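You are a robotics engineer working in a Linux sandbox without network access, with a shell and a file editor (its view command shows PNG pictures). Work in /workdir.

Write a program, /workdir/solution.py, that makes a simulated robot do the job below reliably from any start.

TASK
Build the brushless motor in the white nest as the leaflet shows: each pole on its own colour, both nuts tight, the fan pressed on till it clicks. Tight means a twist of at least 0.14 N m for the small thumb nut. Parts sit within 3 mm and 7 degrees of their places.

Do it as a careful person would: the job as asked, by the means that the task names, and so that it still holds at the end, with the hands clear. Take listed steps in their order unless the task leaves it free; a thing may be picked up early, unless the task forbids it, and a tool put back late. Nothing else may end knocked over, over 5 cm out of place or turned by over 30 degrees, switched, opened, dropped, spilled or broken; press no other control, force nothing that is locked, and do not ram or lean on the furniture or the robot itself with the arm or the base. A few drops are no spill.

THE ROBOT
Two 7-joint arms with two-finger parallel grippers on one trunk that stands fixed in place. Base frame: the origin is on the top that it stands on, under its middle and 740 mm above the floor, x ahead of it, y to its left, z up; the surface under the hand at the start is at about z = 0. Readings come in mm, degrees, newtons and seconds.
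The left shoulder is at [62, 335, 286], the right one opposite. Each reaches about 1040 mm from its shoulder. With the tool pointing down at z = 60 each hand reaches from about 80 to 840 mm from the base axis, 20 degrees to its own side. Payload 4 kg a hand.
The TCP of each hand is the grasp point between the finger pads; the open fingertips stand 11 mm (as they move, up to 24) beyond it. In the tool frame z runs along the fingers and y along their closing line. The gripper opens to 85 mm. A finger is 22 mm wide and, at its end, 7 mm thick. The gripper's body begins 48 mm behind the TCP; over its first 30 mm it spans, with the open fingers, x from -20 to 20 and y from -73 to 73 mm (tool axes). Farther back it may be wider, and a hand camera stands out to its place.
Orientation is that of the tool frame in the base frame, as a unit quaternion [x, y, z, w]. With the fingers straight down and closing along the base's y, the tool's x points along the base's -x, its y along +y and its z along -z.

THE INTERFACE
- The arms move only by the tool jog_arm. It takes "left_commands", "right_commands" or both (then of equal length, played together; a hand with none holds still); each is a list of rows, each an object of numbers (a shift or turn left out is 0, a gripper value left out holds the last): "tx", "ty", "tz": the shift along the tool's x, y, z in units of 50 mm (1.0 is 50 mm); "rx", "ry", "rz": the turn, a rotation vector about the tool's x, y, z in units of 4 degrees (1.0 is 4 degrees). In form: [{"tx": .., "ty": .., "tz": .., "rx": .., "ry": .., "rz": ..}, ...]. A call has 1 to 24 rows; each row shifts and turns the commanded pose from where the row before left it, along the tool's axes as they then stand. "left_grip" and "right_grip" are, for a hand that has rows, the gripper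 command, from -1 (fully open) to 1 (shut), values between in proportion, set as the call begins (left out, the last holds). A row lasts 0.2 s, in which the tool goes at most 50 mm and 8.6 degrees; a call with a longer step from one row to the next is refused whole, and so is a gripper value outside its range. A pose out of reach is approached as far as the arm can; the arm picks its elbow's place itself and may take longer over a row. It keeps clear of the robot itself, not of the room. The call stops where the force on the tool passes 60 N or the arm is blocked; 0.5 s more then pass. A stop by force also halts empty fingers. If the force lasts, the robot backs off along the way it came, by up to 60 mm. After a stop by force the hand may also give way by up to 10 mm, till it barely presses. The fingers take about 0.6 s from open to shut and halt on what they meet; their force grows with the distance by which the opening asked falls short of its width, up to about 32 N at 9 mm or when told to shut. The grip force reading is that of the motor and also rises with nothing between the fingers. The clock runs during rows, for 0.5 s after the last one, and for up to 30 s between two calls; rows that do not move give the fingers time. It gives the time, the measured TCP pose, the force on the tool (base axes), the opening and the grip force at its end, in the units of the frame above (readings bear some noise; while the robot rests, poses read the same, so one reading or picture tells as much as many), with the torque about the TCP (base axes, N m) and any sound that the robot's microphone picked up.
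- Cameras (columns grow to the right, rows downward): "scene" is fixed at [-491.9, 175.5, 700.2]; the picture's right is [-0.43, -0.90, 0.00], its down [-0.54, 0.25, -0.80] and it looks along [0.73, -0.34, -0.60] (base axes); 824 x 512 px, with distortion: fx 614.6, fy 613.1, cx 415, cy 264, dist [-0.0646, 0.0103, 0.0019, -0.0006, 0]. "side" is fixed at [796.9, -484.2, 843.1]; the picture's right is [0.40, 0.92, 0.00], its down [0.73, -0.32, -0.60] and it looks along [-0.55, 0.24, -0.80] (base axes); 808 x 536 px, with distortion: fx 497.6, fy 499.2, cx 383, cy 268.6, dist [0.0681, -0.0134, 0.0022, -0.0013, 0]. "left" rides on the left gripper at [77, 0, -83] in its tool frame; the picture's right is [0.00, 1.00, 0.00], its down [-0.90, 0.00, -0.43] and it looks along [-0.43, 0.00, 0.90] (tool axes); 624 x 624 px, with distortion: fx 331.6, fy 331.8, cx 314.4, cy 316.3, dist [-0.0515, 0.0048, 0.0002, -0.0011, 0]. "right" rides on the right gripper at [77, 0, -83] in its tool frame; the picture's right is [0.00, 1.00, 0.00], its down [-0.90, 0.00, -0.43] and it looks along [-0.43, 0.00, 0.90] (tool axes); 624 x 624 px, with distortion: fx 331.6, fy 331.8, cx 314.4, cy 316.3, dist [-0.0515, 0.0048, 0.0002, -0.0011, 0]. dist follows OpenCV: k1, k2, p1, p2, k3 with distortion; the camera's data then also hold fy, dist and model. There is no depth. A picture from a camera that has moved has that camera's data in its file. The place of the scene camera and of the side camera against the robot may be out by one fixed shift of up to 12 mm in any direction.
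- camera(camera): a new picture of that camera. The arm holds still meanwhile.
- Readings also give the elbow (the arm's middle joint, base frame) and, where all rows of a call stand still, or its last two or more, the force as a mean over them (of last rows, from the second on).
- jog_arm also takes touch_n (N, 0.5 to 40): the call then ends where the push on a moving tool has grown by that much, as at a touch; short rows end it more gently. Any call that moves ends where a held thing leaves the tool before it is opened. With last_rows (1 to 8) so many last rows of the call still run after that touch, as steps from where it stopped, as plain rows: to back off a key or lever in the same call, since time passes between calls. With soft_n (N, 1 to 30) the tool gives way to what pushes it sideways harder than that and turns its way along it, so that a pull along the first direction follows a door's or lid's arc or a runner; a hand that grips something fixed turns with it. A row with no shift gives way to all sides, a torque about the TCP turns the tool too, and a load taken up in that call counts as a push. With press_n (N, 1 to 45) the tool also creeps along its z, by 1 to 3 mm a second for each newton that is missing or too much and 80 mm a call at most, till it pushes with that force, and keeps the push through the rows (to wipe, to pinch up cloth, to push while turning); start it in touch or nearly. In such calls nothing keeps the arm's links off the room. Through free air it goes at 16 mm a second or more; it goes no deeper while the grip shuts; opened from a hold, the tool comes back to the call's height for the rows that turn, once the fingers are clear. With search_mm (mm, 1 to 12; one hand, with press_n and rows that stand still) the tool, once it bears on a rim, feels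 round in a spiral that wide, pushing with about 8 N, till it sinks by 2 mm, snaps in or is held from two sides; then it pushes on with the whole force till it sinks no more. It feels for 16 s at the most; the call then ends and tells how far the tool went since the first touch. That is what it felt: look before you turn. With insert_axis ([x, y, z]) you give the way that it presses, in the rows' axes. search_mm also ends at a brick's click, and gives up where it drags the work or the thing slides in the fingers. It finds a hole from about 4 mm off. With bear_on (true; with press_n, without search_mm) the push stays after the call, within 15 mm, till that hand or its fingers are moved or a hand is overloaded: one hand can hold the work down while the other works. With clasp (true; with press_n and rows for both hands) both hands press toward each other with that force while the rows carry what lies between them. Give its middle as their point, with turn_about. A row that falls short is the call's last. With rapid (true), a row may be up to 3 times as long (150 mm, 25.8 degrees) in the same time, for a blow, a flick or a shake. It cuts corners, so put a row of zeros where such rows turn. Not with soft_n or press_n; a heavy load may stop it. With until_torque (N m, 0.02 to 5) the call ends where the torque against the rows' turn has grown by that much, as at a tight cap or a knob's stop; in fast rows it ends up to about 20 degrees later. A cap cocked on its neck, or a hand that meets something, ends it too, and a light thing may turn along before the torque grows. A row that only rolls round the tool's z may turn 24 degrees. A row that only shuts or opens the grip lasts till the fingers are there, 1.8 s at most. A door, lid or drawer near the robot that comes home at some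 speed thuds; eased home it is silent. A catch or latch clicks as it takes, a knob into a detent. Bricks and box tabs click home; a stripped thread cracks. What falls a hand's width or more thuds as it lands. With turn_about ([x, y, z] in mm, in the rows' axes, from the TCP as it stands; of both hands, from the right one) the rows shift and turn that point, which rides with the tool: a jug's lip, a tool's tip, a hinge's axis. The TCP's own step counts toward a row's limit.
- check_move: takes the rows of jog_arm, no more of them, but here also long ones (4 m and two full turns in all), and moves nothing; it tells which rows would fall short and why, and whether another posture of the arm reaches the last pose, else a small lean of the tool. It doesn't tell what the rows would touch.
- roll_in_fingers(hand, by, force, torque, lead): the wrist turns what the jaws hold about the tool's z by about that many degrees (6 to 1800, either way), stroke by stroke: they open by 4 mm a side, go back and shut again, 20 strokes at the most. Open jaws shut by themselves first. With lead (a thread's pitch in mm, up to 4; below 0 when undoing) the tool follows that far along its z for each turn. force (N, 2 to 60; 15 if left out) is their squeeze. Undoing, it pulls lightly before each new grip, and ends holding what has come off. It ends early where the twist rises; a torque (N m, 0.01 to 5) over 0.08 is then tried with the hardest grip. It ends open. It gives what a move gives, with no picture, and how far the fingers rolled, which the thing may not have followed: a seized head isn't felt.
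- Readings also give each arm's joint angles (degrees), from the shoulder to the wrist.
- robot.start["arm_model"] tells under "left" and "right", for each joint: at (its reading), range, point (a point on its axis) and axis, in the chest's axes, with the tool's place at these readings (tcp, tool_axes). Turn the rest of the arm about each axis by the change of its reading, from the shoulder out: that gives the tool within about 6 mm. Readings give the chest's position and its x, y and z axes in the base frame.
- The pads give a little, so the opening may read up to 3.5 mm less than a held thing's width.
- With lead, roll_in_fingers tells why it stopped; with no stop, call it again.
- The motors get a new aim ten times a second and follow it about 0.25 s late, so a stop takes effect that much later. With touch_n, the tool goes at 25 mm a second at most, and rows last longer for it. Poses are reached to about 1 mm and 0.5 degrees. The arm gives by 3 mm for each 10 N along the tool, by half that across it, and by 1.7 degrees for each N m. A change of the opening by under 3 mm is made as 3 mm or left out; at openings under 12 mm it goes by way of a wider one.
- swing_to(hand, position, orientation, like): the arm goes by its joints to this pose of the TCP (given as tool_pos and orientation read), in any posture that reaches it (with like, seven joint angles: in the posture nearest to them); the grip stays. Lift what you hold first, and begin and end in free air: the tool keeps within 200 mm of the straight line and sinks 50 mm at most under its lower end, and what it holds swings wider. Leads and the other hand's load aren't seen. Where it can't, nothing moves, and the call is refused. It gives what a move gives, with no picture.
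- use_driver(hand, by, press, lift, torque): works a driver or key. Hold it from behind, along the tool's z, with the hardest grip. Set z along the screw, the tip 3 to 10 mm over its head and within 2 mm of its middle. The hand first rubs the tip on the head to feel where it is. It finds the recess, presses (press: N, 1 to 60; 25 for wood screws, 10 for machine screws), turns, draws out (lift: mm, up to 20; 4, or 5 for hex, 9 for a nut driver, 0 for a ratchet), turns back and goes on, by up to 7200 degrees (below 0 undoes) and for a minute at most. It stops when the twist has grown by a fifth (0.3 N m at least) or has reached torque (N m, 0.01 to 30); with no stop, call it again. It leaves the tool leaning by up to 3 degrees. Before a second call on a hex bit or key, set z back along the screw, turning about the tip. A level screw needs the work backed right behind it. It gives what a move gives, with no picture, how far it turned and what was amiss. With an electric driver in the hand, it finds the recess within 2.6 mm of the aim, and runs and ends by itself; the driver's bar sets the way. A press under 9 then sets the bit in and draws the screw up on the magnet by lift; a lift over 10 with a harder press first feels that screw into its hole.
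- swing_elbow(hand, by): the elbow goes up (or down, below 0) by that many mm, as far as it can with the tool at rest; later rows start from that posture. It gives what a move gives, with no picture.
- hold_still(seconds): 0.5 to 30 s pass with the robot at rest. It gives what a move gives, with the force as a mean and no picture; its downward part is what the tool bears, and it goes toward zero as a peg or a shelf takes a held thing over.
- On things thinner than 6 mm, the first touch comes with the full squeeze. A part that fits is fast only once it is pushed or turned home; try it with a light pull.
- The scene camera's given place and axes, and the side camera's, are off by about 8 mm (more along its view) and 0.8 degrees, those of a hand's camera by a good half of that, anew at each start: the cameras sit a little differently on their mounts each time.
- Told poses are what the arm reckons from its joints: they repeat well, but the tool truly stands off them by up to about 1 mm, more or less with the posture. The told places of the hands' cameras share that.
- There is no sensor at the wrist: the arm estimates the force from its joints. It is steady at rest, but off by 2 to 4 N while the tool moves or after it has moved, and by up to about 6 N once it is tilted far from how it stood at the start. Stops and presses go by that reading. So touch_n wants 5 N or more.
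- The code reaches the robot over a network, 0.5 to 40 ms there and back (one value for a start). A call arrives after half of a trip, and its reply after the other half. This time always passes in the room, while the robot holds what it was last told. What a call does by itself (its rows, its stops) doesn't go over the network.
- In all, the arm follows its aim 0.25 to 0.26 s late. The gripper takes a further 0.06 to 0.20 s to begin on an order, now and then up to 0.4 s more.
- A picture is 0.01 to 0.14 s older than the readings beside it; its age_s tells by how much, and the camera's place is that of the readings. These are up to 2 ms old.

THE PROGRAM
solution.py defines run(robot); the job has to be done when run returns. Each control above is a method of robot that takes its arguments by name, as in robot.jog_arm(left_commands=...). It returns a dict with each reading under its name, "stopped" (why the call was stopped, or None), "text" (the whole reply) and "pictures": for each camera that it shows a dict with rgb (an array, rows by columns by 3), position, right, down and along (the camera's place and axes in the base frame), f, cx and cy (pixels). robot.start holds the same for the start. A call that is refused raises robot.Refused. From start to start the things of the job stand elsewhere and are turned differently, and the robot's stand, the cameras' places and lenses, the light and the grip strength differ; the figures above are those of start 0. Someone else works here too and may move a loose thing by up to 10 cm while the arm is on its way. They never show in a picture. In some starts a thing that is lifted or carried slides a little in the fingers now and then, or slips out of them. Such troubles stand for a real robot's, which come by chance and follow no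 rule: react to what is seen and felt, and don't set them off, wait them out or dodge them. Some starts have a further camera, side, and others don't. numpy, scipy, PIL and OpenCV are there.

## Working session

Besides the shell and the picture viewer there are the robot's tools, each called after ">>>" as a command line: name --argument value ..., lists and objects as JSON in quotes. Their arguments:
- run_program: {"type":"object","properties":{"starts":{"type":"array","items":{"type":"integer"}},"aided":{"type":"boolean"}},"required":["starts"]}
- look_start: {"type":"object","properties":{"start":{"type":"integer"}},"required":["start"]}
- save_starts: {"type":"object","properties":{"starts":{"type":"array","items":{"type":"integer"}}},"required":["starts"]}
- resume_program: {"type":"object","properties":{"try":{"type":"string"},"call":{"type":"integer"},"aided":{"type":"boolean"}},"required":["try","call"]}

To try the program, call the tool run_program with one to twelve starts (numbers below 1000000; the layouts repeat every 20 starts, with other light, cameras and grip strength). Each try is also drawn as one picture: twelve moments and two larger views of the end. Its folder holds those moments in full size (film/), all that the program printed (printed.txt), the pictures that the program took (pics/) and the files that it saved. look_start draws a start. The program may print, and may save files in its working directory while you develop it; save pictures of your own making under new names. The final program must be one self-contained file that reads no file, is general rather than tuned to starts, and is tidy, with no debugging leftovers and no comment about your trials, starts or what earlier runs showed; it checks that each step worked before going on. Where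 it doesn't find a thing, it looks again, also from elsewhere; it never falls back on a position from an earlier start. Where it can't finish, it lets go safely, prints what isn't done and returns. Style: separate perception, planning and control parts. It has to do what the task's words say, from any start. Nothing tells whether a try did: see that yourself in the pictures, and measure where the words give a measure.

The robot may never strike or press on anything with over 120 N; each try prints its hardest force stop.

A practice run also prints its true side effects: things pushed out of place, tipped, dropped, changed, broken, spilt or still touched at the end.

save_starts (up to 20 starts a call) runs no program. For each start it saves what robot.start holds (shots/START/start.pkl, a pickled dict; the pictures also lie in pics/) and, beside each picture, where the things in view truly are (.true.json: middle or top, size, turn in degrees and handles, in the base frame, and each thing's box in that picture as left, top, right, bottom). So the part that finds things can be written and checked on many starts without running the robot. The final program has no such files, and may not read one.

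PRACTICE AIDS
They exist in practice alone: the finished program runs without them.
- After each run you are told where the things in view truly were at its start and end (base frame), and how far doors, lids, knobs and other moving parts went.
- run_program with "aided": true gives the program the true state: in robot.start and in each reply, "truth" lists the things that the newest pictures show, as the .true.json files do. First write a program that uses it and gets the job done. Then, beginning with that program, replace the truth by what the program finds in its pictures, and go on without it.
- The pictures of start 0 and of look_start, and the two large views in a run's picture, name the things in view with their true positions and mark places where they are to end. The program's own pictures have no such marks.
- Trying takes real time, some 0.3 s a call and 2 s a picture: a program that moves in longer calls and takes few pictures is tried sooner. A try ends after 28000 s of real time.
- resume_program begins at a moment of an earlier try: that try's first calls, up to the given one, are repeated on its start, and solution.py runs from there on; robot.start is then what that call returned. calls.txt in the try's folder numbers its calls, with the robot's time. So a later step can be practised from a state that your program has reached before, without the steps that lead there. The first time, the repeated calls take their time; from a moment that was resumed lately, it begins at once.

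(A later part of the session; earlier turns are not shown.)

```bash
cd /workdir; cat src/a_base.py src/b_vision.py
```

```text
"""Builds the brushless motor in the white nest, step by step as the leaflet shows.

The file has five parts: geometry, perception, planning, control and the job itself.
Lengths are in mm and angles in degrees; places are in the robot's base frame.
"""
import contextlib
import copy
import functools
import heapq
import itertools

import cv2
import numpy as np
from scipy import ndimage
from scipy.spatial.transform import Rotation

# ======================================================================================
# Geometry: poses and simple shapes
# ======================================================================================

UP = np.array([0.0, 0.0, 1.0])


def vec(*values):
    return np.array(values, float)


def norm(v):
    return np.linalg.norm(v, axis=-1)


def wrap(angle, period=360.0):
    return (angle + period / 2) % period - period / 2


def bearing_of(v):
    return float(np.degrees(np.arctan2(v[1], v[0])))


def heading(angle):
    return vec(np.cos(np.radians(angle)), np.sin(np.radians(angle)), 0)


def rot(x=0.0, y=0.0, z=0.0):
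    """The matrix of a rotation vector."""
    return cv2.Rodrigues(np.radians(vec(x, y, z)))[0]


def rotvec(matrix):
    return Rotation.from_matrix(matrix).as_rotvec(degrees=True)


def squared_up(matrix):
    """The rotation nearest to a matrix of rounded numbers."""
    u, _, vt = np.linalg.svd(matrix)
    return u @ vt


class Pose:
    """A place and an orientation; `a @ b` chains poses, `a @ points` moves points."""

    def __init__(self, p=(0, 0, 0), R=None):
        self.p = np.array(p, float)
        self.R = np.eye(3) if R is None else R

    def __matmul__(self, other):
        if isinstance(other, Pose):
            return Pose(self @ other.p, self.R @ other.R)
        return np.asarray(other, float) @ self.R.T + self.p

    @property
    def inv(self):
        return Pose(-self.R.T @ self.p, self.R.T)

    @property
    def yaw(self):
        return bearing_of(self.R[:, 1]) - 90

    @property
    def tilt(self):
        return float(np.degrees(np.arccos(np.clip(self.R[2, 2], -1, 1))))

    def shifted(self, v):
        return Pose(self.p + v, self.R)

    def raised(self, dz):
        return self.shifted(dz * UP)

    def at_height(self, z):
        return self.raised(z - self.p[2])

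    def turned(self, R, about):
        return Pose(about + R @ (self.p - about), R @ self.R)


def upright(p, yaw=0.0):
    return Pose(p, rot(z=yaw))


def pointing_down(p, yaw, pitch=0.0):
    """A tool pose. The hand camera looks towards `yaw`; a positive pitch lifts the camera."""
    return Pose(p, rot(z=yaw) @ rot(y=pitch) @ np.diag([-1.0, 1.0, -1.0]))


def circle(r, z, x=0.0, n=48):
    a = np.arange(n) * 2 * np.pi / n
    return np.c_[x + r * np.cos(a), r * np.sin(a), np.full(n, float(z))]


def cylinder(r, z0, z1, x=0.0, n=48):
    return np.r_[circle(r, z0, x, n), circle(r, z1, x, n)]


def prism(outline, z0, z1):
    return np.array([(x, y, z) for z in (z0, z1) for x, y in outline], float)


def box(x0, x1, y0, y1, z0, z1):
    return prism(list(itertools.product((x0, x1), (y0, y1))), z0, z1)


def loft(*sections, step=8.0):
    """Points on the skin of a body whose sections are rectangles (z, x0, x1, y0, y1)."""
    points = []
    for first, last in itertools.pairwise(sections):
        for z, x0, x1, y0, y1 in np.linspace(first, last, int(abs(last[0] - first[0]) / step) + 2):
            xs, ys = (np.linspace(a, b, int((b - a) / step) + 2) for a, b in ((x0, x1), (y0, y1)))
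            points += [(x, y, z) for x in xs for y in ys if x in (x0, x1) or y in (y0, y1) or z == sections[0][0]]
    return np.array(points)


class Block:
    """A box with rounded upright edges; with neither length nor width it is a cylinder.

    `paint` tells the colours that it shows, where they can be relied on.
    """

    def __init__(self, radius, z0, z1, x=0.0, half=(0, 0), pose=Pose(), paint=0):
        self.radius, self.z0, self.z1, self.half, self.paint = radius, z0, z1, vec(*half), paint
        self.pose = pose @ Pose((x, 0, 0))

    def at(self, pose):
        return Block(self.radius, self.z0, self.z1, 0.0, self.half, pose @ self.pose, self.paint)

    def distance(self, points):
        q = (points - self.pose.p) @ self.pose.R
        beside = np.abs(q[..., :2]) - self.half
        beside = norm(np.maximum(beside, 0)) + np.minimum(beside.max(-1), 0) - self.radius
        above = np.maximum(self.z0 - q[..., 2], q[..., 2] - self.z1)
        return np.hypot(np.maximum(beside, 0), np.maximum(above, 0)) + np.minimum(np.maximum(beside, above), 0)

    @property
    def points(self):
        ring = circle(1.0, 0, n=16) @ rot(z=11.25).T
        ring = self.radius * ring[:, :2] + np.sign(ring[:, :2]) * self.half
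        return self.pose @ np.array([(x, y, z) for z in np.linspace(self.z0, self.z1, 4) for x, y in ring])


def distance_to(blocks, points):
    return np.min([block.distance(points) for block in blocks], 0)


# ======================================================================================
# Perception: cameras and the fitting of outlines
# ======================================================================================

CAMERA_PLACE = vec(77, 0, -83)
GREEN, DEEP_GREEN, BLACK, GREY, RED, COPPER, YELLOW, BLUE = (1 << bit for bit in range(8))


def fingertip(opening):
    """How far the fingertips stand beyond the TCP at this opening."""
    return float(np.interp(opening, (0, 12, 21, 32, 43, 54, 64, 75, 85),
                           (23.8, 24.1, 24.0, 23.2, 22.0, 20.2, 17.9, 14.6, 10.8)))


def finger_solids(opening):
    """Convex pieces that cover the gripper as its own camera sees it, in the tool frame."""
    tip, half = fingertip(opening), opening / 2
    solids = [box(-22, 22, -45, 45, -100, -46)]
    for side in (np.diag([1.0, 1, 1]), np.diag([1.0, -1, 1])):
        pad = np.r_[box(-11, 11, half, half + 7, tip - 39, tip - 3.5), box(-7, 7, half, half + 7, tip, tip)]
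        bone = box(-8, 8, half + 6, half + 14, tip - 39, tip - 6)
        links = np.r_[box(-16, 16, half + 4, half + 33, tip - 58, tip - 39), box(-20, 20, 5, 76, -75, -60)]
        solids += [pad @ side, bone @ side, links @ side]
    return solids


class Mount:
    """How a hand camera sits on its tool: as told, and as it truly does."""

    def __init__(self, told):
        self.told = told
        self.true = told


class View:
    """A picture from a hand camera, with the tool pose and the opening it was taken at."""

    def __init__(self, picture, mount, tool, opening):
        self.rgb = np.asarray(picture["rgb"])
        self.mount, self.tool, self.opening = mount, tool, opening
        self.lens = np.array([[picture["f"], 0, picture["cx"]],
                              [0, picture.get("fy", picture["f"]), picture["cy"]], [0, 0, 1]], float)
        self.dist = np.array(picture.get("dist", np.zeros(5)), float)
        self._clear = None

    @property
    def camera(self):
        return self.tool @ self.mount.true

    def project(self, points):
        """Pixels of points; what lies behind or far beside the camera lands outside the picture."""
        c = self.camera.inv @ points
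        depth = np.maximum(c[..., 2], np.hypot(c[..., 0], c[..., 1]) / 3 + 1e-6)
        x, y = c[..., 0] / depth, c[..., 1] / depth
        k1, k2, p1, p2, k3 = self.dist
        r2 = np.minimum(x * x + y * y, 2.5)
        gain = 1 + r2 * (k1 + r2 * (k2 + r2 * k3))
        x, y = (x * gain + 2 * p1 * x * y + p2 * (r2 + 2 * x * x),
                y * gain + p1 * (r2 + 2 * y * y) + 2 * p2 * x * y)
        return np.stack([self.lens[0, 0] * x + self.lens[0, 2], self.lens[1, 1] * y + self.lens[1, 2]], -1)

    def covered_by(self, solids, margin):
        """The mask of the pixels within `margin` of the given convex solids."""
        mask = np.zeros(self.rgb.shape[:2], np.uint8)
        for solid in solids:
            hull = cv2.convexHull(np.round(16 * self.project(solid)).astype(np.int32))
            cv2.fillConvexPoly(mask, hull, 1, shift=4)
        return cv2.dilate(mask, disc(margin)) > 0

    @property
    def clear(self):
        """The mask of the pixels that the gripper does not hide."""
        if self._clear is None or self._clear[0] is not self.mount.true:
            margin = 14 if self.mount.true is self.mount.told else 3
            mask = ~self.covered_by([self.tool @ s for s in finger_solids(self.opening)], margin)
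            mask[:3], mask[-3:], mask[:, :3], mask[:, -3:] = False, False, False, False
            self._clear = (self.mount.true, mask)
        return self._clear[1]

    def shows(self, points):
        return bool(np.all(mask_at(self.clear, self.project(points))))

    def paints(self):
        """The class of each pixel's colour."""
        hue, vividness, value = cv2.split(cv2.cvtColor(self.rgb.astype(np.float32) / 255, cv2.COLOR_RGB2HSV))
        green = np.where(vividness < 0.7, GREEN, DEEP_GREEN)
        return np.select([value < 0.21, vividness < 0.27, hue < 13, hue < 36, hue < 90, hue < 187, hue < 290],
                         [BLACK, GREY, RED, COPPER, YELLOW, green, BLUE], RED).astype(np.uint8)

    def colours(self, pixels, method=cv2.INTER_LINEAR):
        """The colours at a two-dimensional array of pixels."""
        pixels = pixels.astype(np.float32)
        return cv2.remap(self.rgb.astype(np.float32), pixels[..., 0], pixels[..., 1], method)


def camera_pose(picture):
    return Pose(picture["position"], squared_up(np.c_[picture["right"], picture["down"], picture["along"]]))


def disc(radius):
    return cv2.getStructuringElement(cv2.MORPH_ELLIPSE, (2 * radius + 1, 2 * radius + 1))


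def mask_at(mask, pixels):
    col = np.clip(np.round(pixels[..., 0]).astype(int), 0, mask.shape[1] - 1)
    row = np.clip(np.round(pixels[..., 1]).astype(int), 0, mask.shape[0] - 1)
    return mask[row, col]


def tone(*weights):
    """A measure of colour that is a weighted sum of red, green and blue."""
    return lambda rgb: rgb @ np.array(weights, np.float32)


LIGHT, DARK = tone(1 / 3, 1 / 3, 1 / 3), tone(-1 / 3, -1 / 3, -1 / 3)
PALE, NOT_GREEN, WARM = tone(0.7, -0.2, 0.3), tone(0.7, -1.2, 0.5), tone(0.8, -0.8, 0)
HUES = {"red": tone(0.7, -0.5, -0.2), "yellow": tone(0.5, 0.2, -0.7), "blue": tone(-0.3, -0.5, 0.8)}


def brassy(rgb):
    return 200 * (rgb[..., 0] - rgb[..., 2]) / (np.abs(rgb[..., 0] + rgb[..., 2]) + 20)


def vivid(rgb):
    return rgb.max(-1) - rgb.min(-1)


def dull(rgb):
    return -vivid(rgb)


class Outline:
    """The outline of a convex solid, inside which `measure` is higher than around it.

    `where` picks the stretches to use, from their points and the eye in the part's frame;
    `behind` lists solids of the same part that may hide them.
    """

    def __init__(self, solid, measure, where=None, behind=()):
        self.solid, self.measure, self.where, self.behind = solid, measure, where, list(behind)

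    def samples(self, view, pose, step):
        """Points along the outline in the part's frame, and its outward normals in the picture."""
        pixels = view.project(pose @ self.solid)
        first = cv2.convexHull(pixels.astype(np.float32), returnPoints=False)[:, 0]
        second = np.roll(first, -1)
        sides = pixels[second] - pixels[first]
        lengths = np.maximum(norm(sides), 1e-6)
        ends = np.r_[0, np.cumsum(lengths)]
        along = np.arange(step / 2, ends[-1], step)
        k = np.searchsorted(ends, along, "right") - 1
        share = ((along - ends[k]) / lengths[k])[:, None]
        eye = pose.inv @ view.camera.p
        a, b = self.solid[first[k]], self.solid[second[k]]
        near, far = norm(a - eye)[:, None], norm(b - eye)[:, None]
        points = a + (b - a) * share * near / (share * near + (1 - share) * far)
        normals = np.c_[sides[k, 1], -sides[k, 0]] / lengths[k, None]
        if np.sum((pixels[first[k]] - pixels.mean(0)) * normals) < 0:
            normals = -normals
        keep = np.ones(len(points), bool) if self.where is None else self.where(points, eye)
        if self.behind and keep.any():
            hidden = view.covered_by([pose @ s for s in self.behind], 1)
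            keep &= ~mask_at(hidden, view.project(pose @ points))
        return points[keep], normals[keep]


def find_edges(view, pixels, normals, reach, measure):
    """How far along each normal the measure drops most steeply, and whether it clearly does."""
    steps = np.arange(-reach - 1.5, reach + 1.51, 0.5)
    profile = measure(view.colours(pixels[:, None] + steps[None, :, None] * normals[:, None], cv2.INTER_CUBIC))
    drop = profile[:, :-4] + profile[:, 1:-3] - profile[:, 3:-1] - profile[:, 4:]
    steps = steps[2:-2]
    rows = np.arange(len(drop))
    k = np.argmax(drop[:, 1:-1] * np.exp(-0.5 * (steps[1:-1] / reach) ** 2), 1) + 1
    for _ in range(2):
        k = np.clip(k + (drop[rows, k + 1] > drop[rows, k]) - (drop[rows, k - 1] > drop[rows, k]), 1, len(steps) - 2)
    before, peak, after = drop[rows, k - 1], drop[rows, k], drop[rows, k + 1]
    offsets = steps[k] + 0.25 * (before - after) / np.minimum(before - 2 * peak + after, -1e-3)
    return offsets, (peak > 14) & (peak >= before) & (peak >= after)


def match_outlines(model, pose, view, reach, hiders, step):
    """Model points with their normals, the edges found for them, and how many were sought."""
    usable = view.clear & ~view.covered_by(hiders, 2) if len(hiders) else view.clear
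    found, sought = [(np.zeros((0, 3)), np.zeros((0, 2)), np.zeros((0, 2)))], 0
    for outline in model:
        points, normals = outline.samples(view, pose, step)
        pixels = view.project(pose @ points)
        keep = mask_at(usable, pixels)
        if keep.any():
            points, normals, pixels = points[keep], normals[keep], pixels[keep]
            offsets, good = find_edges(view, pixels, normals, reach, outline.measure)
            found.append((points[good], normals[good], (pixels + offsets[:, None] * normals)[good]))
            sought += len(points)
    return *(np.concatenate(column) for column in zip(*found)), sought


class Fit:
    """A fitted pose, the share of the model's outlines seen there, and their length in pixels."""

    def __init__(self, pose, score, length):
        self.pose, self.score, self.length = pose, score, length


def fit_pose(model, pose, views, freedom=(10, 10, 0, 0, 0, 20), reaches=(6, 4, 2.5, 2), pivot=(0, 0, 0),
             axes=None, hiders=(), mount_freedom=(0,) * 6, step=1.5):
    """Moves a model till its outlines lie on the edges in the views.

    `freedom` tells how far the pose may be off along and about `axes` (the base's if left
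    out), turning about `pivot` in the part's frame; `mount_freedom` does so for the camera.
    """
    axes = np.eye(3) if axes is None else axes
    spread = vec(*freedom, *mount_freedom)
    free = spread > 0
    prior = np.diag(1 / spread[free] ** 2)
    moved, score, length = np.zeros(12), 0.0, 0.0
    for reach in reaches:
        centre = pose @ pivot
        slopes, errors, sought = [], [], 0
        for view in views:
            points, normals, edges, count = match_outlines(model, pose, view, reach, hiders, step)
            points = pose @ points
            pixels = view.project(points)
            g = np.stack([np.sum((view.project(points + 0.01 * e) - pixels) * normals, 1) / 0.01
                          for e in np.eye(3)], 1)
            slopes.append(np.c_[g @ axes, np.radians(np.cross(points - centre, g)) @ axes, -g @ view.tool.R,
                                -np.radians(np.cross(points - view.camera.p, g)) @ view.tool.R])
            errors.append(np.sum((pixels - edges) * normals, 1))
            sought += count
        slope, error = np.concatenate(slopes)[:, free], np.concatenate(errors)
        if len(error) < 8:
            return Fit(pose, 0.0, sought * step)
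        change = np.zeros(free.sum())
        for scale in np.maximum(reach * vec(1, 0.6, 0.4, 0.3, 0.2, 0.2), 0.5):
            weight = (1 + ((error + slope @ change) / scale) ** 2) ** -1.5
            change = -np.linalg.solve(slope.T @ (weight[:, None] * slope) + prior,
                                      slope.T @ (weight * error) + prior @ moved[free])
        score, length = float(np.sum(np.abs(error + slope @ change) < 0.9) / sought), sought * step
        delta = np.zeros(12)
        delta[free] = change
        moved += delta
        pose = pose.turned(rot(*(axes @ delta[3:6])), centre).shifted(axes @ delta[:3])
        if free[6:].any():
            mount = views[0].mount
            mount.true = Pose(mount.true.p + delta[6:9], rot(*delta[9:]) @ mount.true.R)
    return Fit(pose, score, length)
```

```bash
cd /workdir; cat src/c_models.py
```

```text
# ======================================================================================
# Perception: what the parts look like. Each has its origin in the middle of its foot.
# ======================================================================================

NEST_TOP = 32.0
STUD_X = 36.0
POLE_RADIUS = 19.0          # from the motor's axis to the middle of a pole
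PAINTS = {"red": RED, "yellow": YELLOW, "blue": BLUE}
ON_ITS_SIDE, UPSIDE_DOWN = rot(y=90), rot(x=180)


class Pinch:
    """Where on a part the fingers may close: the pads' middle, their line and the width.

    Fingers that come turned by `skew` turn the part into line as they close.
    """

    def __init__(self, centre, axis, width, skew=0.0):
        self.centre, self.axis, self.width, self.skew = vec(*centre), axis, width, skew


def all_round(z, width, x=0.0):
    return [Pinch((x, 0, z), heading(angle), width) for angle in range(0, 180, 15)]


class Kind:
    """A kind of thing: the outlines that it shows, its rough shape, and where to grip it.

    It is fitted by one of its `holds`; `others` serve to move it about. It looks the same
    when turned by `period`. Besides upright, it may come to rest as in `lying`. Where its
    outlines are hidden once it is built in, `top` gives those that still show.
    """

    def __init__(self, name, model, blocks, holds=(), others=(), count=1, period=15, lying=(), top=None):
        self.name, self.model, self.blocks, self.count, self.period = name, model, blocks, count, period
        self.top = top or model
        self.holds, self.pinches = holds, [*holds, *others]
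        self.points = np.concatenate([block.points for block in blocks])
        self.height, self.width = self.points[:, 2].max(), np.ptp(self.points[:, 1])
        self.stances = [self.resting(R) for R in (np.eye(3), *lying)]

    def resting(self, R):
        """The pose in which it rests on the level 0, turned by R, with its middle over the origin."""
        return Pose(R @ UP * (-self.height / 2, -self.height / 2, 0) - (self.points @ R.T)[:, 2].min() * UP, R)


class Thing:
    """A thing of some kind at some pose."""

    def __init__(self, kind, pose):
        self.kind, self.pose = kind, pose

    @property
    def blocks(self):
        return [block.at(self.pose) for block in self.kind.blocks]

    @property
    def points(self):
        return self.pose @ self.kind.points

    @property
    def solids(self):
        return [block.points for block in self.blocks]

    @property
    def middle(self):
        return self.pose @ (0, 0, self.kind.height / 2)

    @property
    def bottom(self):
        return self.points[:, 2].min()

    @property
    def stands(self):
        return self.pose.tilt < 6

    def overlaps(self, other):
        """Whether the two would take up the same place on the bench."""
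        hulls = [cv2.convexHull(thing.points[:, :2].astype(np.float32)) for thing in (self, other)]
        return cv2.intersectConvexConvex(*hulls)[0] > 0.25 * min(map(cv2.contourArea, hulls))


def near_side(points, eye):
    return np.sum(points * (eye - points) * (1, 1, 0), 1) > 0


def seen_from(low, high):
    """Picks the points from which the eye is so many degrees above the part's level."""
    def where(points, eye):
        elevation = np.degrees(np.arcsin((eye[2] - points[:, 2]) / norm(eye - points)))
        return (low <= elevation) & (elevation <= high)
    return where


ABOVE, BESIDE, BELOW = seen_from(30, 90), seen_from(-45, 40), seen_from(-90, -30)


def nest_kind():
    outlines, blocks = [], []
    section = ((0, 0), (5.9, 0), (5.9, 6), (2, 6), (0, 4.1))
    for x, y in itertools.product((1, -1), repeat=2):
        pose = upright((28.5 * x, 14.6 * y, NEST_TOP), bearing_of(heading(54.3) * (x, y, 0)))
        outlines.append(Outline(pose @ [(out, end, z) for out, z in section for end in (-7.95, 7.95)], DARK))
        blocks.append(Block(0, 0, 6, 3, (3, 8), pose, BLACK))
    return Kind("nest", outlines, [*blocks, Block(47, 0, NEST_TOP, paint=GREY), Block(0, 0, 9, half=(59, 52), paint=GREY)],
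                period=180)


def diamond(z0, z1):
    return np.r_[cylinder(28, z0, z1), cylinder(7, z0, z1, STUD_X), cylinder(7, z0, z1, -STUD_X)]


def diamond_blocks(height):
    return [Block(radius, 0, height, half=(half, 0), paint=GREY) for radius, half in ((28, 0), (18, 18), (7, STUD_X))]


def front_flange_kind():
    floor, rim = 8.2, 14.0

    def in_pocket(points, eye):
        return (np.abs(wrap(np.degrees(np.arctan2(points[:, 1], points[:, 0])), 60)) > 9) & ABOVE(points, eye)

    def mid_rib(points, eye):
        return (np.abs(norm(points[:, :2]) - 18) < 3.2) & ABOVE(points, eye)

    posts = [Block(radius, z0, z1, x, paint=paint) for x in (STUD_X, -STUD_X)
             for radius, z0, z1, paint in ((5, 8, 57, GREY), (3, 57, 73, 0))]
    hiders = [post.points for post in posts]
    outlines = [Outline(cylinder(12.8, floor, rim - 1), dull, in_pocket, hiders),
                Outline(circle(23.4, floor), vivid, lambda *seen: in_pocket(*seen) & ~near_side(*seen), hiders),
                Outline(circle(23.7, rim), vivid, lambda *seen: in_pocket(*seen) & near_side(*seen), hiders)]
    for angle in range(0, 360, 60):
        rib = np.r_[box(12, 24, -1.0, 1.0, floor, rim - 1), box(12, 24, -0.4, 0.4, rim, rim)]
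        outlines.append(Outline(rib @ rot(z=angle).T, dull, mid_rib, hiders))
    base, not_above = diamond(0, 8), seen_from(-90, 30)
    outlines += [Outline(solid, PALE, not_above, [base])
                 for solid in (cylinder(24.5, 8, rim), cylinder(3.1, 8, 57, STUD_X), cylinder(3.1, 8, 57, -STUD_X))]
    blocks = [Block(24, 8, 10, paint=RED | YELLOW | BLUE), Block(13, 8, rim), *diamond_blocks(8), *posts]
    return Kind("front flange", outlines, blocks, [Pinch((0, 0, 7.2), heading(90), 56)],
                all_round(48, 9.5, STUD_X) + all_round(48, 9.5, -STUD_X), period=180, lying=[rot(y=111) @ rot(z=90)])


def wedge(inner, outer, gap, z0, z1):
    """A piece of a pole, which fills a sixth of a ring; its x runs outwards."""
    end = np.radians(30) - np.arcsin(gap / outer)
    half = inner * np.tan(np.radians(30)) - gap / np.cos(np.radians(30))
    arc = [(outer * np.cos(a), outer * np.sin(a)) for a in np.linspace(-end, end, 9)]
    return prism(arc + [(inner, half), (inner, -half)], z0, z1) - (POLE_RADIUS, 0, 0)


def pole_kind(colour):
    cap = wedge(13, 24.8, 0.35, 32, 36)
    foot = np.r_[wedge(13.5, 23.3, 1.4, 0, 6), wedge(13, 24.8, 0.35, 6, 7.6)]
    outlines = [Outline(cap, HUES[colour], lambda points, eye: near_side(points, eye) | (eye[2] > 32)),
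                Outline(foot, HUES[colour], lambda points, eye: (near_side(points, eye) | (eye[2] < 7)) & (eye[2] < 1.2 * norm(eye[:2])))]
    blocks = [Block(4, z0, z1, half=(2, 8), paint=paint)
              for z0, z1, paint in ((32, 36, PAINTS[colour]), (0, 7, PAINTS[colour]), (7, 32, GREY | BLACK | COPPER))]
    others = [*(Pinch((0, 0, 22), heading(0), 12, skew) for skew in (0, 20, -20)),
              *(Pinch((2.6, 0, z), heading(90), 24) for z in (22, 15)),
              *(Pinch((x, 0, 18), UP, 36) for x in (2.5, -2.5))]
    return Kind(colour + " pole", outlines, blocks, [Pinch((0, 0, 32), heading(0), 12)], others,
                count=2, period=360, lying=[*(ON_ITS_SIDE @ rot(z=roll) for roll in (0, 180, 120, -120)), UPSIDE_DOWN],
                top=[Outline(cap, HUES[colour], lambda points, _: points[:, 2] > 35.9)])


def rotor_kind():
    magnet, sleeve, collar = cylinder(11.4, 33, 55.5), cylinder(7, 26, 33), cylinder(3.6, 56, 72.5)
    outlines = [Outline(magnet, DARK, seen_from(40, 90)), Outline(magnet, NOT_GREEN, BESIDE, [sleeve, collar]),
                Outline(sleeve, brassy, BESIDE, [magnet]), Outline(collar, PALE, BESIDE, [magnet]),
                Outline(cylinder(2.45, 0, 28), PALE, BESIDE, [sleeve]), Outline(cylinder(2.45, 70, 100), PALE, BESIDE, [collar])]
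    blocks = [Block(11.5, 33, 56, paint=BLACK), Block(7, 26, 33, paint=YELLOW), Block(4.2, 56, 72.5), Block(3, 0, 26), Block(3, 72.5, 100)]
    return Kind("rotor", outlines, blocks, all_round(84, 6), [*all_round(44.5, 23), *all_round(14, 6)], lying=[ON_ITS_SIDE],
                top=[Outline(circle(4.5, 70), LIGHT, near_side),
                     Outline(cylinder(2.8, 72, 100), DARK, lambda points, _: abs(points[:, 2] - 86.5) < 11.5)])


def rear_flange_kind():
    outlines = [Outline(diamond(9, 9), PALE, ABOVE), Outline(diamond(0, 0), PALE, BELOW),
                Outline(circle(4.35, 9), DARK, ABOVE), Outline(circle(5.1, 4.5), DARK, BELOW), Outline(circle(12.3, 0), DARK, BELOW)]
    outlines += [Outline(circle(r, z, x), DARK, where) for x in (STUD_X, -STUD_X) for r, z, where in ((2.9, 9, ABOVE), (3.7, 0, BELOW))]
    return Kind("rear flange", outlines, diamond_blocks(9), [Pinch((0, 0, 7.5), heading(90), 56)],
                [Pinch((0, 0, 4.5), heading(90 + angle), 56) for angle in (-25, 25)], period=180, lying=[UPSIDE_DOWN])


def nut_kind():
    def far_side(points, eye):
        """The near wall mirrors the mat."""
        return ~near_side(points, eye) & ~BESIDE(points, eye)

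    head, boss = cylinder(9.75, 4.2, 12.7), cylinder(5.8, 0, 4.2)
    outlines = [Outline(head, HUES["yellow"], far_side, [boss]), Outline(head, brassy, BESIDE, [boss]),
                Outline(boss, brassy, behind=[head]), Outline(circle(2.65, 13), DARK, ABOVE), Outline(circle(3.1, 1.8), DARK, BELOW),
                *(Outline(circle(6.1, z), measure, lambda *seen: BELOW(*seen) & near_side(*seen)) for z, measure in ((1, LIGHT), (4.5, DARK)))]
    return Kind("thumb nut", outlines, [Block(10, 4, 13, paint=YELLOW), Block(5.7, 0, 4, paint=YELLOW)], all_round(9.5, 20),
                count=2, lying=[ON_ITS_SIDE, UPSIDE_DOWN])


NEST = nest_kind()
FRONT_FLANGE = front_flange_kind()
POLES = {colour: pole_kind(colour) for colour in PAINTS}
ROTOR, REAR_FLANGE, NUT = rotor_kind(), rear_flange_kind(), nut_kind()
RING = Kind("connection ring", [Outline(cylinder(23.9, 3.8, 10.6), WARM), Outline(circle(7, 10.8), DARK, ABOVE), Outline(circle(13.6, 10.8), DARK, ABOVE),
                                Outline(circle(8.9, 0), DARK, BELOW), Outline(circle(11.2, 0), LIGHT, BELOW)],
            [Block(24, 4, 11.5, paint=COPPER), Block(11.5, 0, 4)], all_round(10, 48), period=30, lying=[UPSIDE_DOWN])
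HOUSING = Kind("housing", [Outline(cylinder(28, 0, 47.6), DARK)], [Block(28, 0, 48, paint=BLACK)], all_round(36, 56),
               [*all_round(24, 56), Pinch((-19, 0, 24), UP, 48)], lying=[ON_ITS_SIDE])
BEARING = Kind("bearing", [Outline(circle(9.2, 7), DARK), Outline(circle(5.4, 7), LIGHT)],
               [Block(11, 0, 7, paint=GREY | BLACK)], all_round(7.2, 22), lying=[ON_ITS_SIDE])
FAN = Kind("fan", [Outline(cylinder(21.9, 0, 2), PALE, lambda *seen: near_side(*seen) | BELOW(*seen)),
                   Outline(circle(3.1, 1), DARK, BELOW)],
           [Block(22, 0, 8, paint=GREY), Block(21, 8, 15)], all_round(7.2, 44), lying=[UPSIDE_DOWN])
KINDS = [FRONT_FLANGE, *POLES.values(), ROTOR, RING, HOUSING, BEARING, REAR_FLANGE, NUT, FAN]

STAND_TOP = 6.0
STAND = Kind("stand", [Outline(box(-25, 25, -25, 25, 0, STAND_TOP), PALE), Outline(cylinder(11.4, 38, 61.5), DARK)],
             [Block(0, 0, STAND_TOP, half=(25, 25), paint=GREY), Block(14, 0, 34)], period=90)
TRAY = Kind("tray", [Outline(box(-82.5, 82.5, -54.5, 54.5, 0, 4), PALE)], [Block(0, 0, 4, half=(82.5, 54.5), paint=GREY)], period=180)
SLOPE = Pose(R=rot(y=-60))
LEAFLET = Kind("leaflet", [Outline(SLOPE @ box(0, 306, -210, 210, 0, 0), PALE)], [Block(0, -120, 0, 153, (153, 210), SLOPE)])
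MAST_BLOCKS = [Block(46, 0, 46, -7), Block(36, 46, 92, -3), Block(8, 90, 117, -28, (73, 15)), Block(33, 88, 123, -78),
               Block(20, 0, 700, pose=Pose((0, 0, 100), rot(y=-14.5)))]
```

```bash
cd /workdir; cat src/c_search.py
```

```text
# ======================================================================================
# Perception: finding things on the bench
# ======================================================================================

CELL, LEVEL = 2.0, 4.0      # the grid over the bench: the width of a cell, the step in height
CORNER, GRID = vec(-330, -760), (21, 560, 760)


def cell_places(cells):
    return np.c_[CORNER + CELL * np.asarray(cells), np.zeros(len(cells))]


def grid_at(grid, points):
    return mask_at(grid.T, (points[..., :2] - CORNER) / CELL)


@functools.cache
def grid_places():
    return cell_places(np.argwhere(np.ones(GRID[1:]))).reshape(*GRID[1:], 3)


class Evidence:
    """The colours that some views show at each point of the grid."""

    def __init__(self, views, hiders):
        self.volumes = [self.cast(view, hiders) for view in views]
        self.seen = self.count(255)

    @staticmethod
    def cast(view, hiders):
        paints = view.paints * (view.clear & ~view.covered_by(hiders, 2))
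        to_camera = view.camera.inv
        near = norm(grid_places() - view.camera.p * (1, 1, 0)) < 1.4 * view.camera.p[2]
        levels = []
        for level in range(GRID[0]):
            plane = np.c_[CELL * to_camera.R[:, 1::-1], to_camera @ (*CORNER, level * LEVEL)]
            maps = cv2.initUndistortRectifyMap(view.lens, view.dist, np.linalg.inv(plane), np.eye(3), GRID[:0:-1], cv2.CV_32FC1)
            levels.append(cv2.remap(paints, *maps, cv2.INTER_NEAREST) * near)
        return np.array(levels)

    def count(self, paint):
        return sum((volume & paint > 0).view(np.uint8) for volume in self.volumes)

    def share(self, paint):
        """For each point, the share of the views that show one of these colours there."""
        return (self.count(paint) + np.float32(0.1)) / (self.seen + np.float32(0.25))


@functools.cache
def patches_of(kind, stance):
    """How a thing looks from above: (paint, whether it shows or is absent, points), surest point first."""
    thing = Thing(kind, stance)
    reach = norm(thing.points[:, :2]).max() + 8
    points = np.moveaxis(np.mgrid[-reach:reach:1.5, -reach:reach:1.5, 0.5:thing.points[:, 2].max():1], 0, -1)
    tops = np.array([np.max((block.distance(points) < 0) * (points[..., 2] + 0.5), -1) for block in thing.blocks])
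    outside, nearest = ndimage.distance_transform_edt(tops.max(0) == 0, 1.5, return_indices=True)
    paints = np.array([block.paint for block in thing.blocks])[tops.argmax(0)][tuple(nearest)]
    points = np.dstack([points[:, :, 0, :2], tops.max(0)[tuple(nearest)]])
    patches = []
    for paint in dict.fromkeys(block.paint for block in thing.blocks if block.paint):
        depth = ndimage.distance_transform_edt((paints == paint) & (outside == 0), 1.5)
        around = (paints == paint) & (3.5 < outside) & (outside < 7)
        for shows, area in ((True, depth > np.clip(depth.max() - 0.1, 0, 2)), (False, around)):
            order = np.argsort(-depth[area], kind="stable")
            if len(order) > 3 and np.count_nonzero(depth) > 20:
                patches.append((paint, shows, points[area][order[::len(order) // 40 + 1]]))
    return patches


def match_colours(evidence, kind, stance, allowed, floor):
    """The few places where the colours best fit a thing in this stance, as (score, pose)."""
    patches = patches_of(kind, stance)
    period = kind.period if stance is kind.stances[0] else 360
    reach = norm(Thing(kind, stance).points[:, :2]).max()
    shares = {paint: evidence.share(paint) for paint in {paint for paint, _, _ in patches}}
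    first_paint, _, (first_point, *_) = patches[0]
    levels = np.minimum(floor + round(first_point[2] / LEVEL), GRID[0] - 1)
    anchors = np.argwhere(allowed & (np.take_along_axis(shares[first_paint], levels[None], 0)[0] > 0.4))
    matches = []
    for yaw in np.arange(0, period, np.degrees(3.5 / reach)):
        offsets = [np.round(points @ rot(z=yaw).T / (CELL, CELL, LEVEL)).astype(int) for _, _, points in patches]
        cells, scores = anchors - offsets[0][0, :2], np.ones(len(anchors))
        for (paint, shows, _), offset in zip(patches, offsets):
            places = np.ravel_multi_index((floor[tuple(cells.T)], *cells.T), GRID)
            share = shares[paint].take(places[:, None] + offset @ (GRID[2], 1, GRID[1] * GRID[2]), mode="clip").mean(1)
            if not shows:       # the tray and the nest are grey themselves
                share = np.maximum(1 - share, 0.6 * (paint & GREY > 0) * (floor[tuple(cells.T)] > 0))
            cells, scores = cells[share > 0.35], (scores * share ** (2 / len(patches)))[share > 0.35]
        matches.append(np.c_[cells, np.full(len(cells), yaw), scores])
    matches, found = np.concatenate(matches), []
    while len(matches) and len(found) < kind.count + 3:
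        *cell, yaw, score = matches[matches[:, 3].argmax()]
        found.append((score, upright(cell_places([cell])[0], yaw) @ stance))
        matches = matches[CELL * norm(matches[:, :2] - cell) > reach]
    return found


def look_alikes(thing):
    """The other poses in which a thing has about the same rough shape as in its present one."""
    kind, axis = thing.kind, thing.pose.R[:, 2]
    place = thing.middle * (1, 1, 0) + thing.bottom * UP
    poses = []
    for stance in kind.stances:
        on_end = abs(stance.R[2, 2]) > 0.7
        if on_end and (abs(axis[2]) > 0.7 or kind in (NUT, BEARING)):
            poses += [upright(place, thing.pose.yaw + turn) @ stance for turn in range(0, max(kind.period, 180), 180)]
        elif not on_end and abs(axis[2]) <= 0.7:
            poses += [upright(place, bearing_of(axis) + turn) @ stance for turn in range(0, 360, 180 if kind.period > 30 else 45)]
    return [pose for pose in poses if norm(rotvec(pose.R @ thing.pose.R.T)) > 1]


def fit_thing(thing, views, hiders, reaches, doubt, lean=0.0):
    """The best fit from a thing's pose or a look-alike, and with up to `lean` degrees more tilt.

    To count as turned over, it must fit better by the factor `doubt`.
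    """
    def merit(fit):
        overturned = (fit.pose.tilt > 135) != (thing.pose.tilt > 135)
        return fit.score ** 2.5 * fit.length / (doubt if overturned else 1 if fit is fits[0] else 1.05)

    views = [view for view in views if mask_at(view.clear, view.project(thing.points)).any()]
    fits = [fit_pose(thing.kind.model, pose.raised(lean / 6), views, (6, 6, 0.3 + lean / 3, lean, lean, 15), reaches,
                     (0, 0, thing.kind.height / 2), hiders=hiders) for pose in (thing.pose, *look_alikes(thing)) if views]
    return max(fits, key=merit, default=Fit(thing.pose, 0.0, 0.0))


def confirm(thing, views, hiders):
    """The fit for a thing that the colours suggest; where it is poor, the thing may lie further off or lean on something."""
    fit = fit_thing(thing, views, hiders, (5, 3, 2, 2), doubt=2.5)
    if fit.score < 0.5 < (wider := fit_thing(thing, views, hiders, (18, 12, 8, 5, 3, 2), doubt=2.5)).score:
        fit = wider
    if fit.score < 0.65:
        leaning = fit_thing(thing, views, hiders, (10, 8, 5, 3, 2, 2), doubt=2.5, lean=15)
        if leaning.score > max(fit.score + 0.15, 0.5) and Thing(thing.kind, leaning.pose).bottom > -2.5:
            return leaning
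    return fit


def true_to_tabs(kind, pose, view):
    """A part's pose; that of the connection ring is turned as its twelve copper tabs show."""
    if kind is not RING or pose.tilt > 20:
        return pose
    angles = np.arange(0, 360, 1.5)
    pixels = view.project(pose @ np.array([[r * heading(a) + 11 * UP for a in angles] for r in (18, 19.5, 21)]))
    light = LIGHT(view.colours(pixels)).mean(0)
    board = ndimage.median_filter(light, 21, mode="wrap")
    marks = np.minimum(np.abs(light - board), 25) * mask_at(view.clear, pixels).all(0)
    return pose @ upright((0, 0, 0), np.degrees(np.angle(marks @ np.exp(12j * np.radians(angles)))) / 12)


def pocket_colours(flange, views):
    """The colours of the front flange's pockets, counted round from a stud; opposite ones are alike."""
    votes = np.zeros((3, 3))
    for view, pocket in itertools.product(views, range(6)):
        floor = [r * heading(60 * pocket + angle) + 8.2 * UP for r in (16, 18, 20) for angle in (20, 30, 40)]
        pixels = view.project(flange.pose @ floor)
        paints = mask_at(view.paints, pixels)[mask_at(view.clear, pixels)]
        votes[pocket % 3] += [np.sum(paints == paint) for paint in PAINTS.values()]
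    order = max(itertools.permutations(range(3)), key=lambda order: votes[range(3), order].sum())
    return [list(PAINTS)[k] for k in order]


def displacement(kind, pose, other):
    """How far apart a part's top outlines lie at two poses, where they lie farthest."""
    return max(norm(pose @ outline.solid - other @ outline.solid).max() for outline in kind.top)


def shows_in_place(kind, pose, view):
    """Whether one view from above leaves no doubt that a part sits at this pose."""
    fit = fit_pose(kind.top, pose, [view], (2, 2, 0.3, 0, 0, 3))
    return fit.score > 0.5 and displacement(kind, pose, true_to_tabs(kind, fit.pose, view)) < 2.2


def find_over(kind, pose, height, views):
    """The pose of a part that sits at this pose, askew on it or up to `height` above it; or None."""
    starts = [pose.raised(rise) for rise in np.arange(0, height + 3, 5)]
    for start, way in itertools.product(starts[:2], map(heading, range(0, 360, 90))):
        starts += [start @ Pose(5 * way), *(start @ Pose(R=rot(*(lean * way))) for lean in (15, 27))]
    fits = [fit_pose(kind.top, start, views, (3, 3, 3, 3, 3, 5), (8, 5, 3, 2), kind.top[0].solid.mean(0)) for start in starts]
    fit = max(fits, key=lambda fit: fit.score)
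    return true_to_tabs(kind, fit.pose, views[0]) if fit.score > 0.5 else None


def find_fixture(kind, views, evidence):
    """The (score, pose) of a thing that is fixed on the mat."""
    anywhere = np.pad(np.ones(np.subtract(GRID[1:], 120), bool), 60)
    found = [(0.0, None)]
    for score, pose in match_colours(evidence, kind, kind.stances[0], anywhere, np.zeros(GRID[1:], int)):
        fit = fit_pose(kind.model, pose, views, reaches=(4, 3, 2, 2))
        found.append((score * fit.score, fit.pose))
    return max(found, key=lambda item: item[0])


def find_leaflet(views, evidence, nest):
    """The leaflet's pose, from the long edge that the big pale patch on the mat turns to the nest."""
    covered = (evidence.count(GREEN)[0] == 0) & (evidence.count(GREY)[0] > 0) | (evidence.seen[0] == 0)
    covered = cv2.morphologyEx(covered.astype(np.uint8), cv2.MORPH_CLOSE, disc(4))
    covered = cv2.morphologyEx(covered, cv2.MORPH_OPEN, disc(34))
    fits = []
    for contour in cv2.findContours(covered, cv2.RETR_LIST, cv2.CHAIN_APPROX_SIMPLE)[0]:
        corners = cell_places(cv2.approxPolyDP(contour, 8, True)[:, 0, ::-1])
        for a, b in zip(corners, np.roll(corners, 1, 0)):
            across = np.cross(b - a, UP)
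            if 250 < norm(across) < 450 and norm((a + b) / 2 - nest.p) < 450:
                pose = upright((a + b) / 2, bearing_of(across * np.sign(across @ (a - nest.p))))
                fits.append(fit_pose(LEAFLET.model, pose, views, (20, 30, 0, 0, 0, 5), (20, 12, 8, 6), step=5))
    return max(fits, key=lambda fit: fit.score).pose if fits else None


def find_bins(evidence):
    """Blocks for the green and blue bins at the back of the bench."""
    bins = (2 * evidence.count(DEEP_GREEN | BLUE)[0] > evidence.count(GREEN)[0]).view(np.uint8)
    bins = cv2.morphologyEx(cv2.morphologyEx(bins, cv2.MORPH_CLOSE, disc(6)), cv2.MORPH_OPEN, disc(15))
    boxes = [cv2.minAreaRect(cell_places(contour[:, 0, ::-1])[:, :2].astype(np.float32))
             for contour in cv2.findContours(bins, cv2.RETR_EXTERNAL, cv2.CHAIN_APPROX_SIMPLE)[0]]
    return [Block(5, 0, 80, half=np.divide(size, 2), pose=upright((*middle, 0), yaw)) for middle, size, yaw in boxes]


class Scene:
    """What is known of the bench."""

    def __init__(self, shoulders):
        self.shoulders = shoulders
        self.nest = self.leaflet = self.tray = self.stand = self.bare = None
        self.bins, self.loose = [], []
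        self.seated = {}            # for each seat that is filled, the part in it

    @property
    def built(self):
        return list(self.seated.values())

    def fixtures(self):
        placed = ((NEST, self.nest), (LEAFLET, self.leaflet), (TRAY, self.tray), (STAND, self.stand))
        return [Thing(kind, pose) for kind, pose in placed if pose is not None]

    def obstacles(self, arm=None, without=()):
        blocks = MAST_BLOCKS + self.bins
        for shoulder in self.shoulders:
            blocks.append(Block(58, 0, 340, pose=Pose(shoulder * (1, 1, 0))))
            if arm is not None and norm(shoulder - arm.shoulder) > 1:
                blocks.append(Block(74, 150, 780, pose=Pose(shoulder * (1, 1, 0))))
        if self.bare is None and self.nest is not None:
            blocks += [Block(40, 0, 106, pose=self.nest.shifted(115 * heading(angle))) for angle in range(0, 360, 30)]
        things = self.fixtures() + self.loose + self.built
        return blocks + [block for thing in things if thing not in without for block in thing.blocks]

    def with_moved(self, thing, pose):
        """The scene as it would be with a loose thing at another pose, or without it."""
        scene = copy.copy(self)
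        scene.loose = [other for other in self.loose if other is not thing] + [Thing(thing.kind, pose)] * (pose is not None)
        return scene

    def hiders(self):
        """The solids that are known to hide parts of the bench."""
        columns = [Block(50, 0, 340, pose=Pose(shoulder * (1, 1, 0))) for shoulder in self.shoulders]
        things = [thing for thing in self.fixtures() if thing.kind is LEAFLET] + self.built
        return [block.points for block in MAST_BLOCKS + columns] + [solid for thing in things for solid in thing.solids]

    def floor(self, points):
        """The height of the mat, the tray or the nest under these points."""
        ground = points * (1, 1, 0) + UP
        return np.max([block.z1 * (block.distance(ground) < 0) for thing in self.fixtures() if thing.kind in (NEST, TRAY)
                       for block in thing.blocks], 0)

    def on_floor(self, thing):
        return Thing(thing.kind, thing.pose.raised(self.floor(thing.middle) - thing.bottom))

    def in_front(self, thing, view):
        """The solids of other things that may hide a part of this one in a view."""
        rays = np.linspace(thing.points[::3], view.camera.p, 60)[2:].reshape(-1, 3)
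        others = [other for other in self.fixtures() + self.loose + self.built if other is not thing]
        return [block.points for other in others for block in other.blocks if block.distance(rays).min() < -0.5]

    def nest_in(self, views, guess, *loads):
        """The nest's pose as views from above it show it, past a load and what is built."""
        hiders = [solid for thing in (*loads, *self.built) for solid in thing.solids]
        fit = fit_pose(NEST.model, guess, views, (3, 3, 0.3, 0, 0, 1), hiders=hiders)
        return fit.pose if fit.score > 0.6 and fit.length > 60 else guess

    def find_nest_and_leaflet(self, views, keep_nest=False):
        """Finds these two; the views need not agree well with each other."""
        self.leaflet = None
        hiders = self.hiders()
        if not keep_nest:
            score, nest = max((find_fixture(NEST, [view], Evidence([view], hiders)) for view in views), key=lambda item: item[0])
            self.nest = nest if score > 0.3 else None
        if self.nest is not None:
            self.leaflet = find_leaflet(views, Evidence(views, hiders), self.nest)

    def find_parts(self, views, astray):
        """Finds the bare mat and the loose parts, which may be those `astray` on the motor; tells the missing kinds."""
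        hiders = self.hiders()
        evidence = Evidence(views, hiders)
        if self.bare is None or self.stand is None:
            self.tray, self.stand = (pose if score > 0.2 else None for score, pose in
                                     (find_fixture(kind, views, evidence) for kind in (TRAY, STAND)))
        self.bins = find_bins(evidence)
        bare = evidence.count(GREEN)[0] > 0
        floor = np.round(self.floor(grid_places()) / LEVEL).astype(int)
        bulky = cv2.morphologyEx((~bare & (floor == 0)).view(np.uint8), cv2.MORPH_OPEN, disc(32))
        regions = ndimage.label(np.pad(bulky[40:-40, 40:-40] == 0, 40))[0]
        bench = regions == np.bincount(regions[regions > 0]).argmax()
        self.bare = bare & bench
        missing = {kind: kind.count - sum(thing.kind is kind for thing in self.built) for kind in KINDS}
        guesses = [(0.8, thing) for thing in self.loose]
        if self.stand and missing[ROTOR]:
            guesses.append((0.8, Thing(ROTOR, self.stand.raised(STAND_TOP))))
        for kind in filter(missing.get, KINDS):
            for stance in [stance for stance in kind.stances[kind is ROTOR:2] if stance.tilt < 170]:
                guesses += [(score, self.on_floor(Thing(kind, pose)))
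                            for score, pose in match_colours(evidence, kind, stance, bench, floor) if score > 0.3]
        found = [(0.4, thing) for thing in astray]
        for score, thing in guesses:
            fit = confirm(thing, views, hiders)
            score *= fit.score * (1 if fit.pose.tilt < 6 else 0.85)
            if self.built and norm(fit.pose.p[:2] - self.nest.p[:2]) < 45:
                score = min(score, 0.3)
            found.append((score, Thing(thing.kind, fit.pose)))
        self.loose = []
        for score, thing in sorted(found, key=lambda item: (item[1].kind is not FRONT_FLANGE, -item[0])):
            if score > 0.2 and missing[thing.kind] and not any(thing.overlaps(other) for other in self.loose):
                missing[thing.kind] -= 1
                self.loose.append(thing)
        return list(filter(missing.get, KINDS))
```

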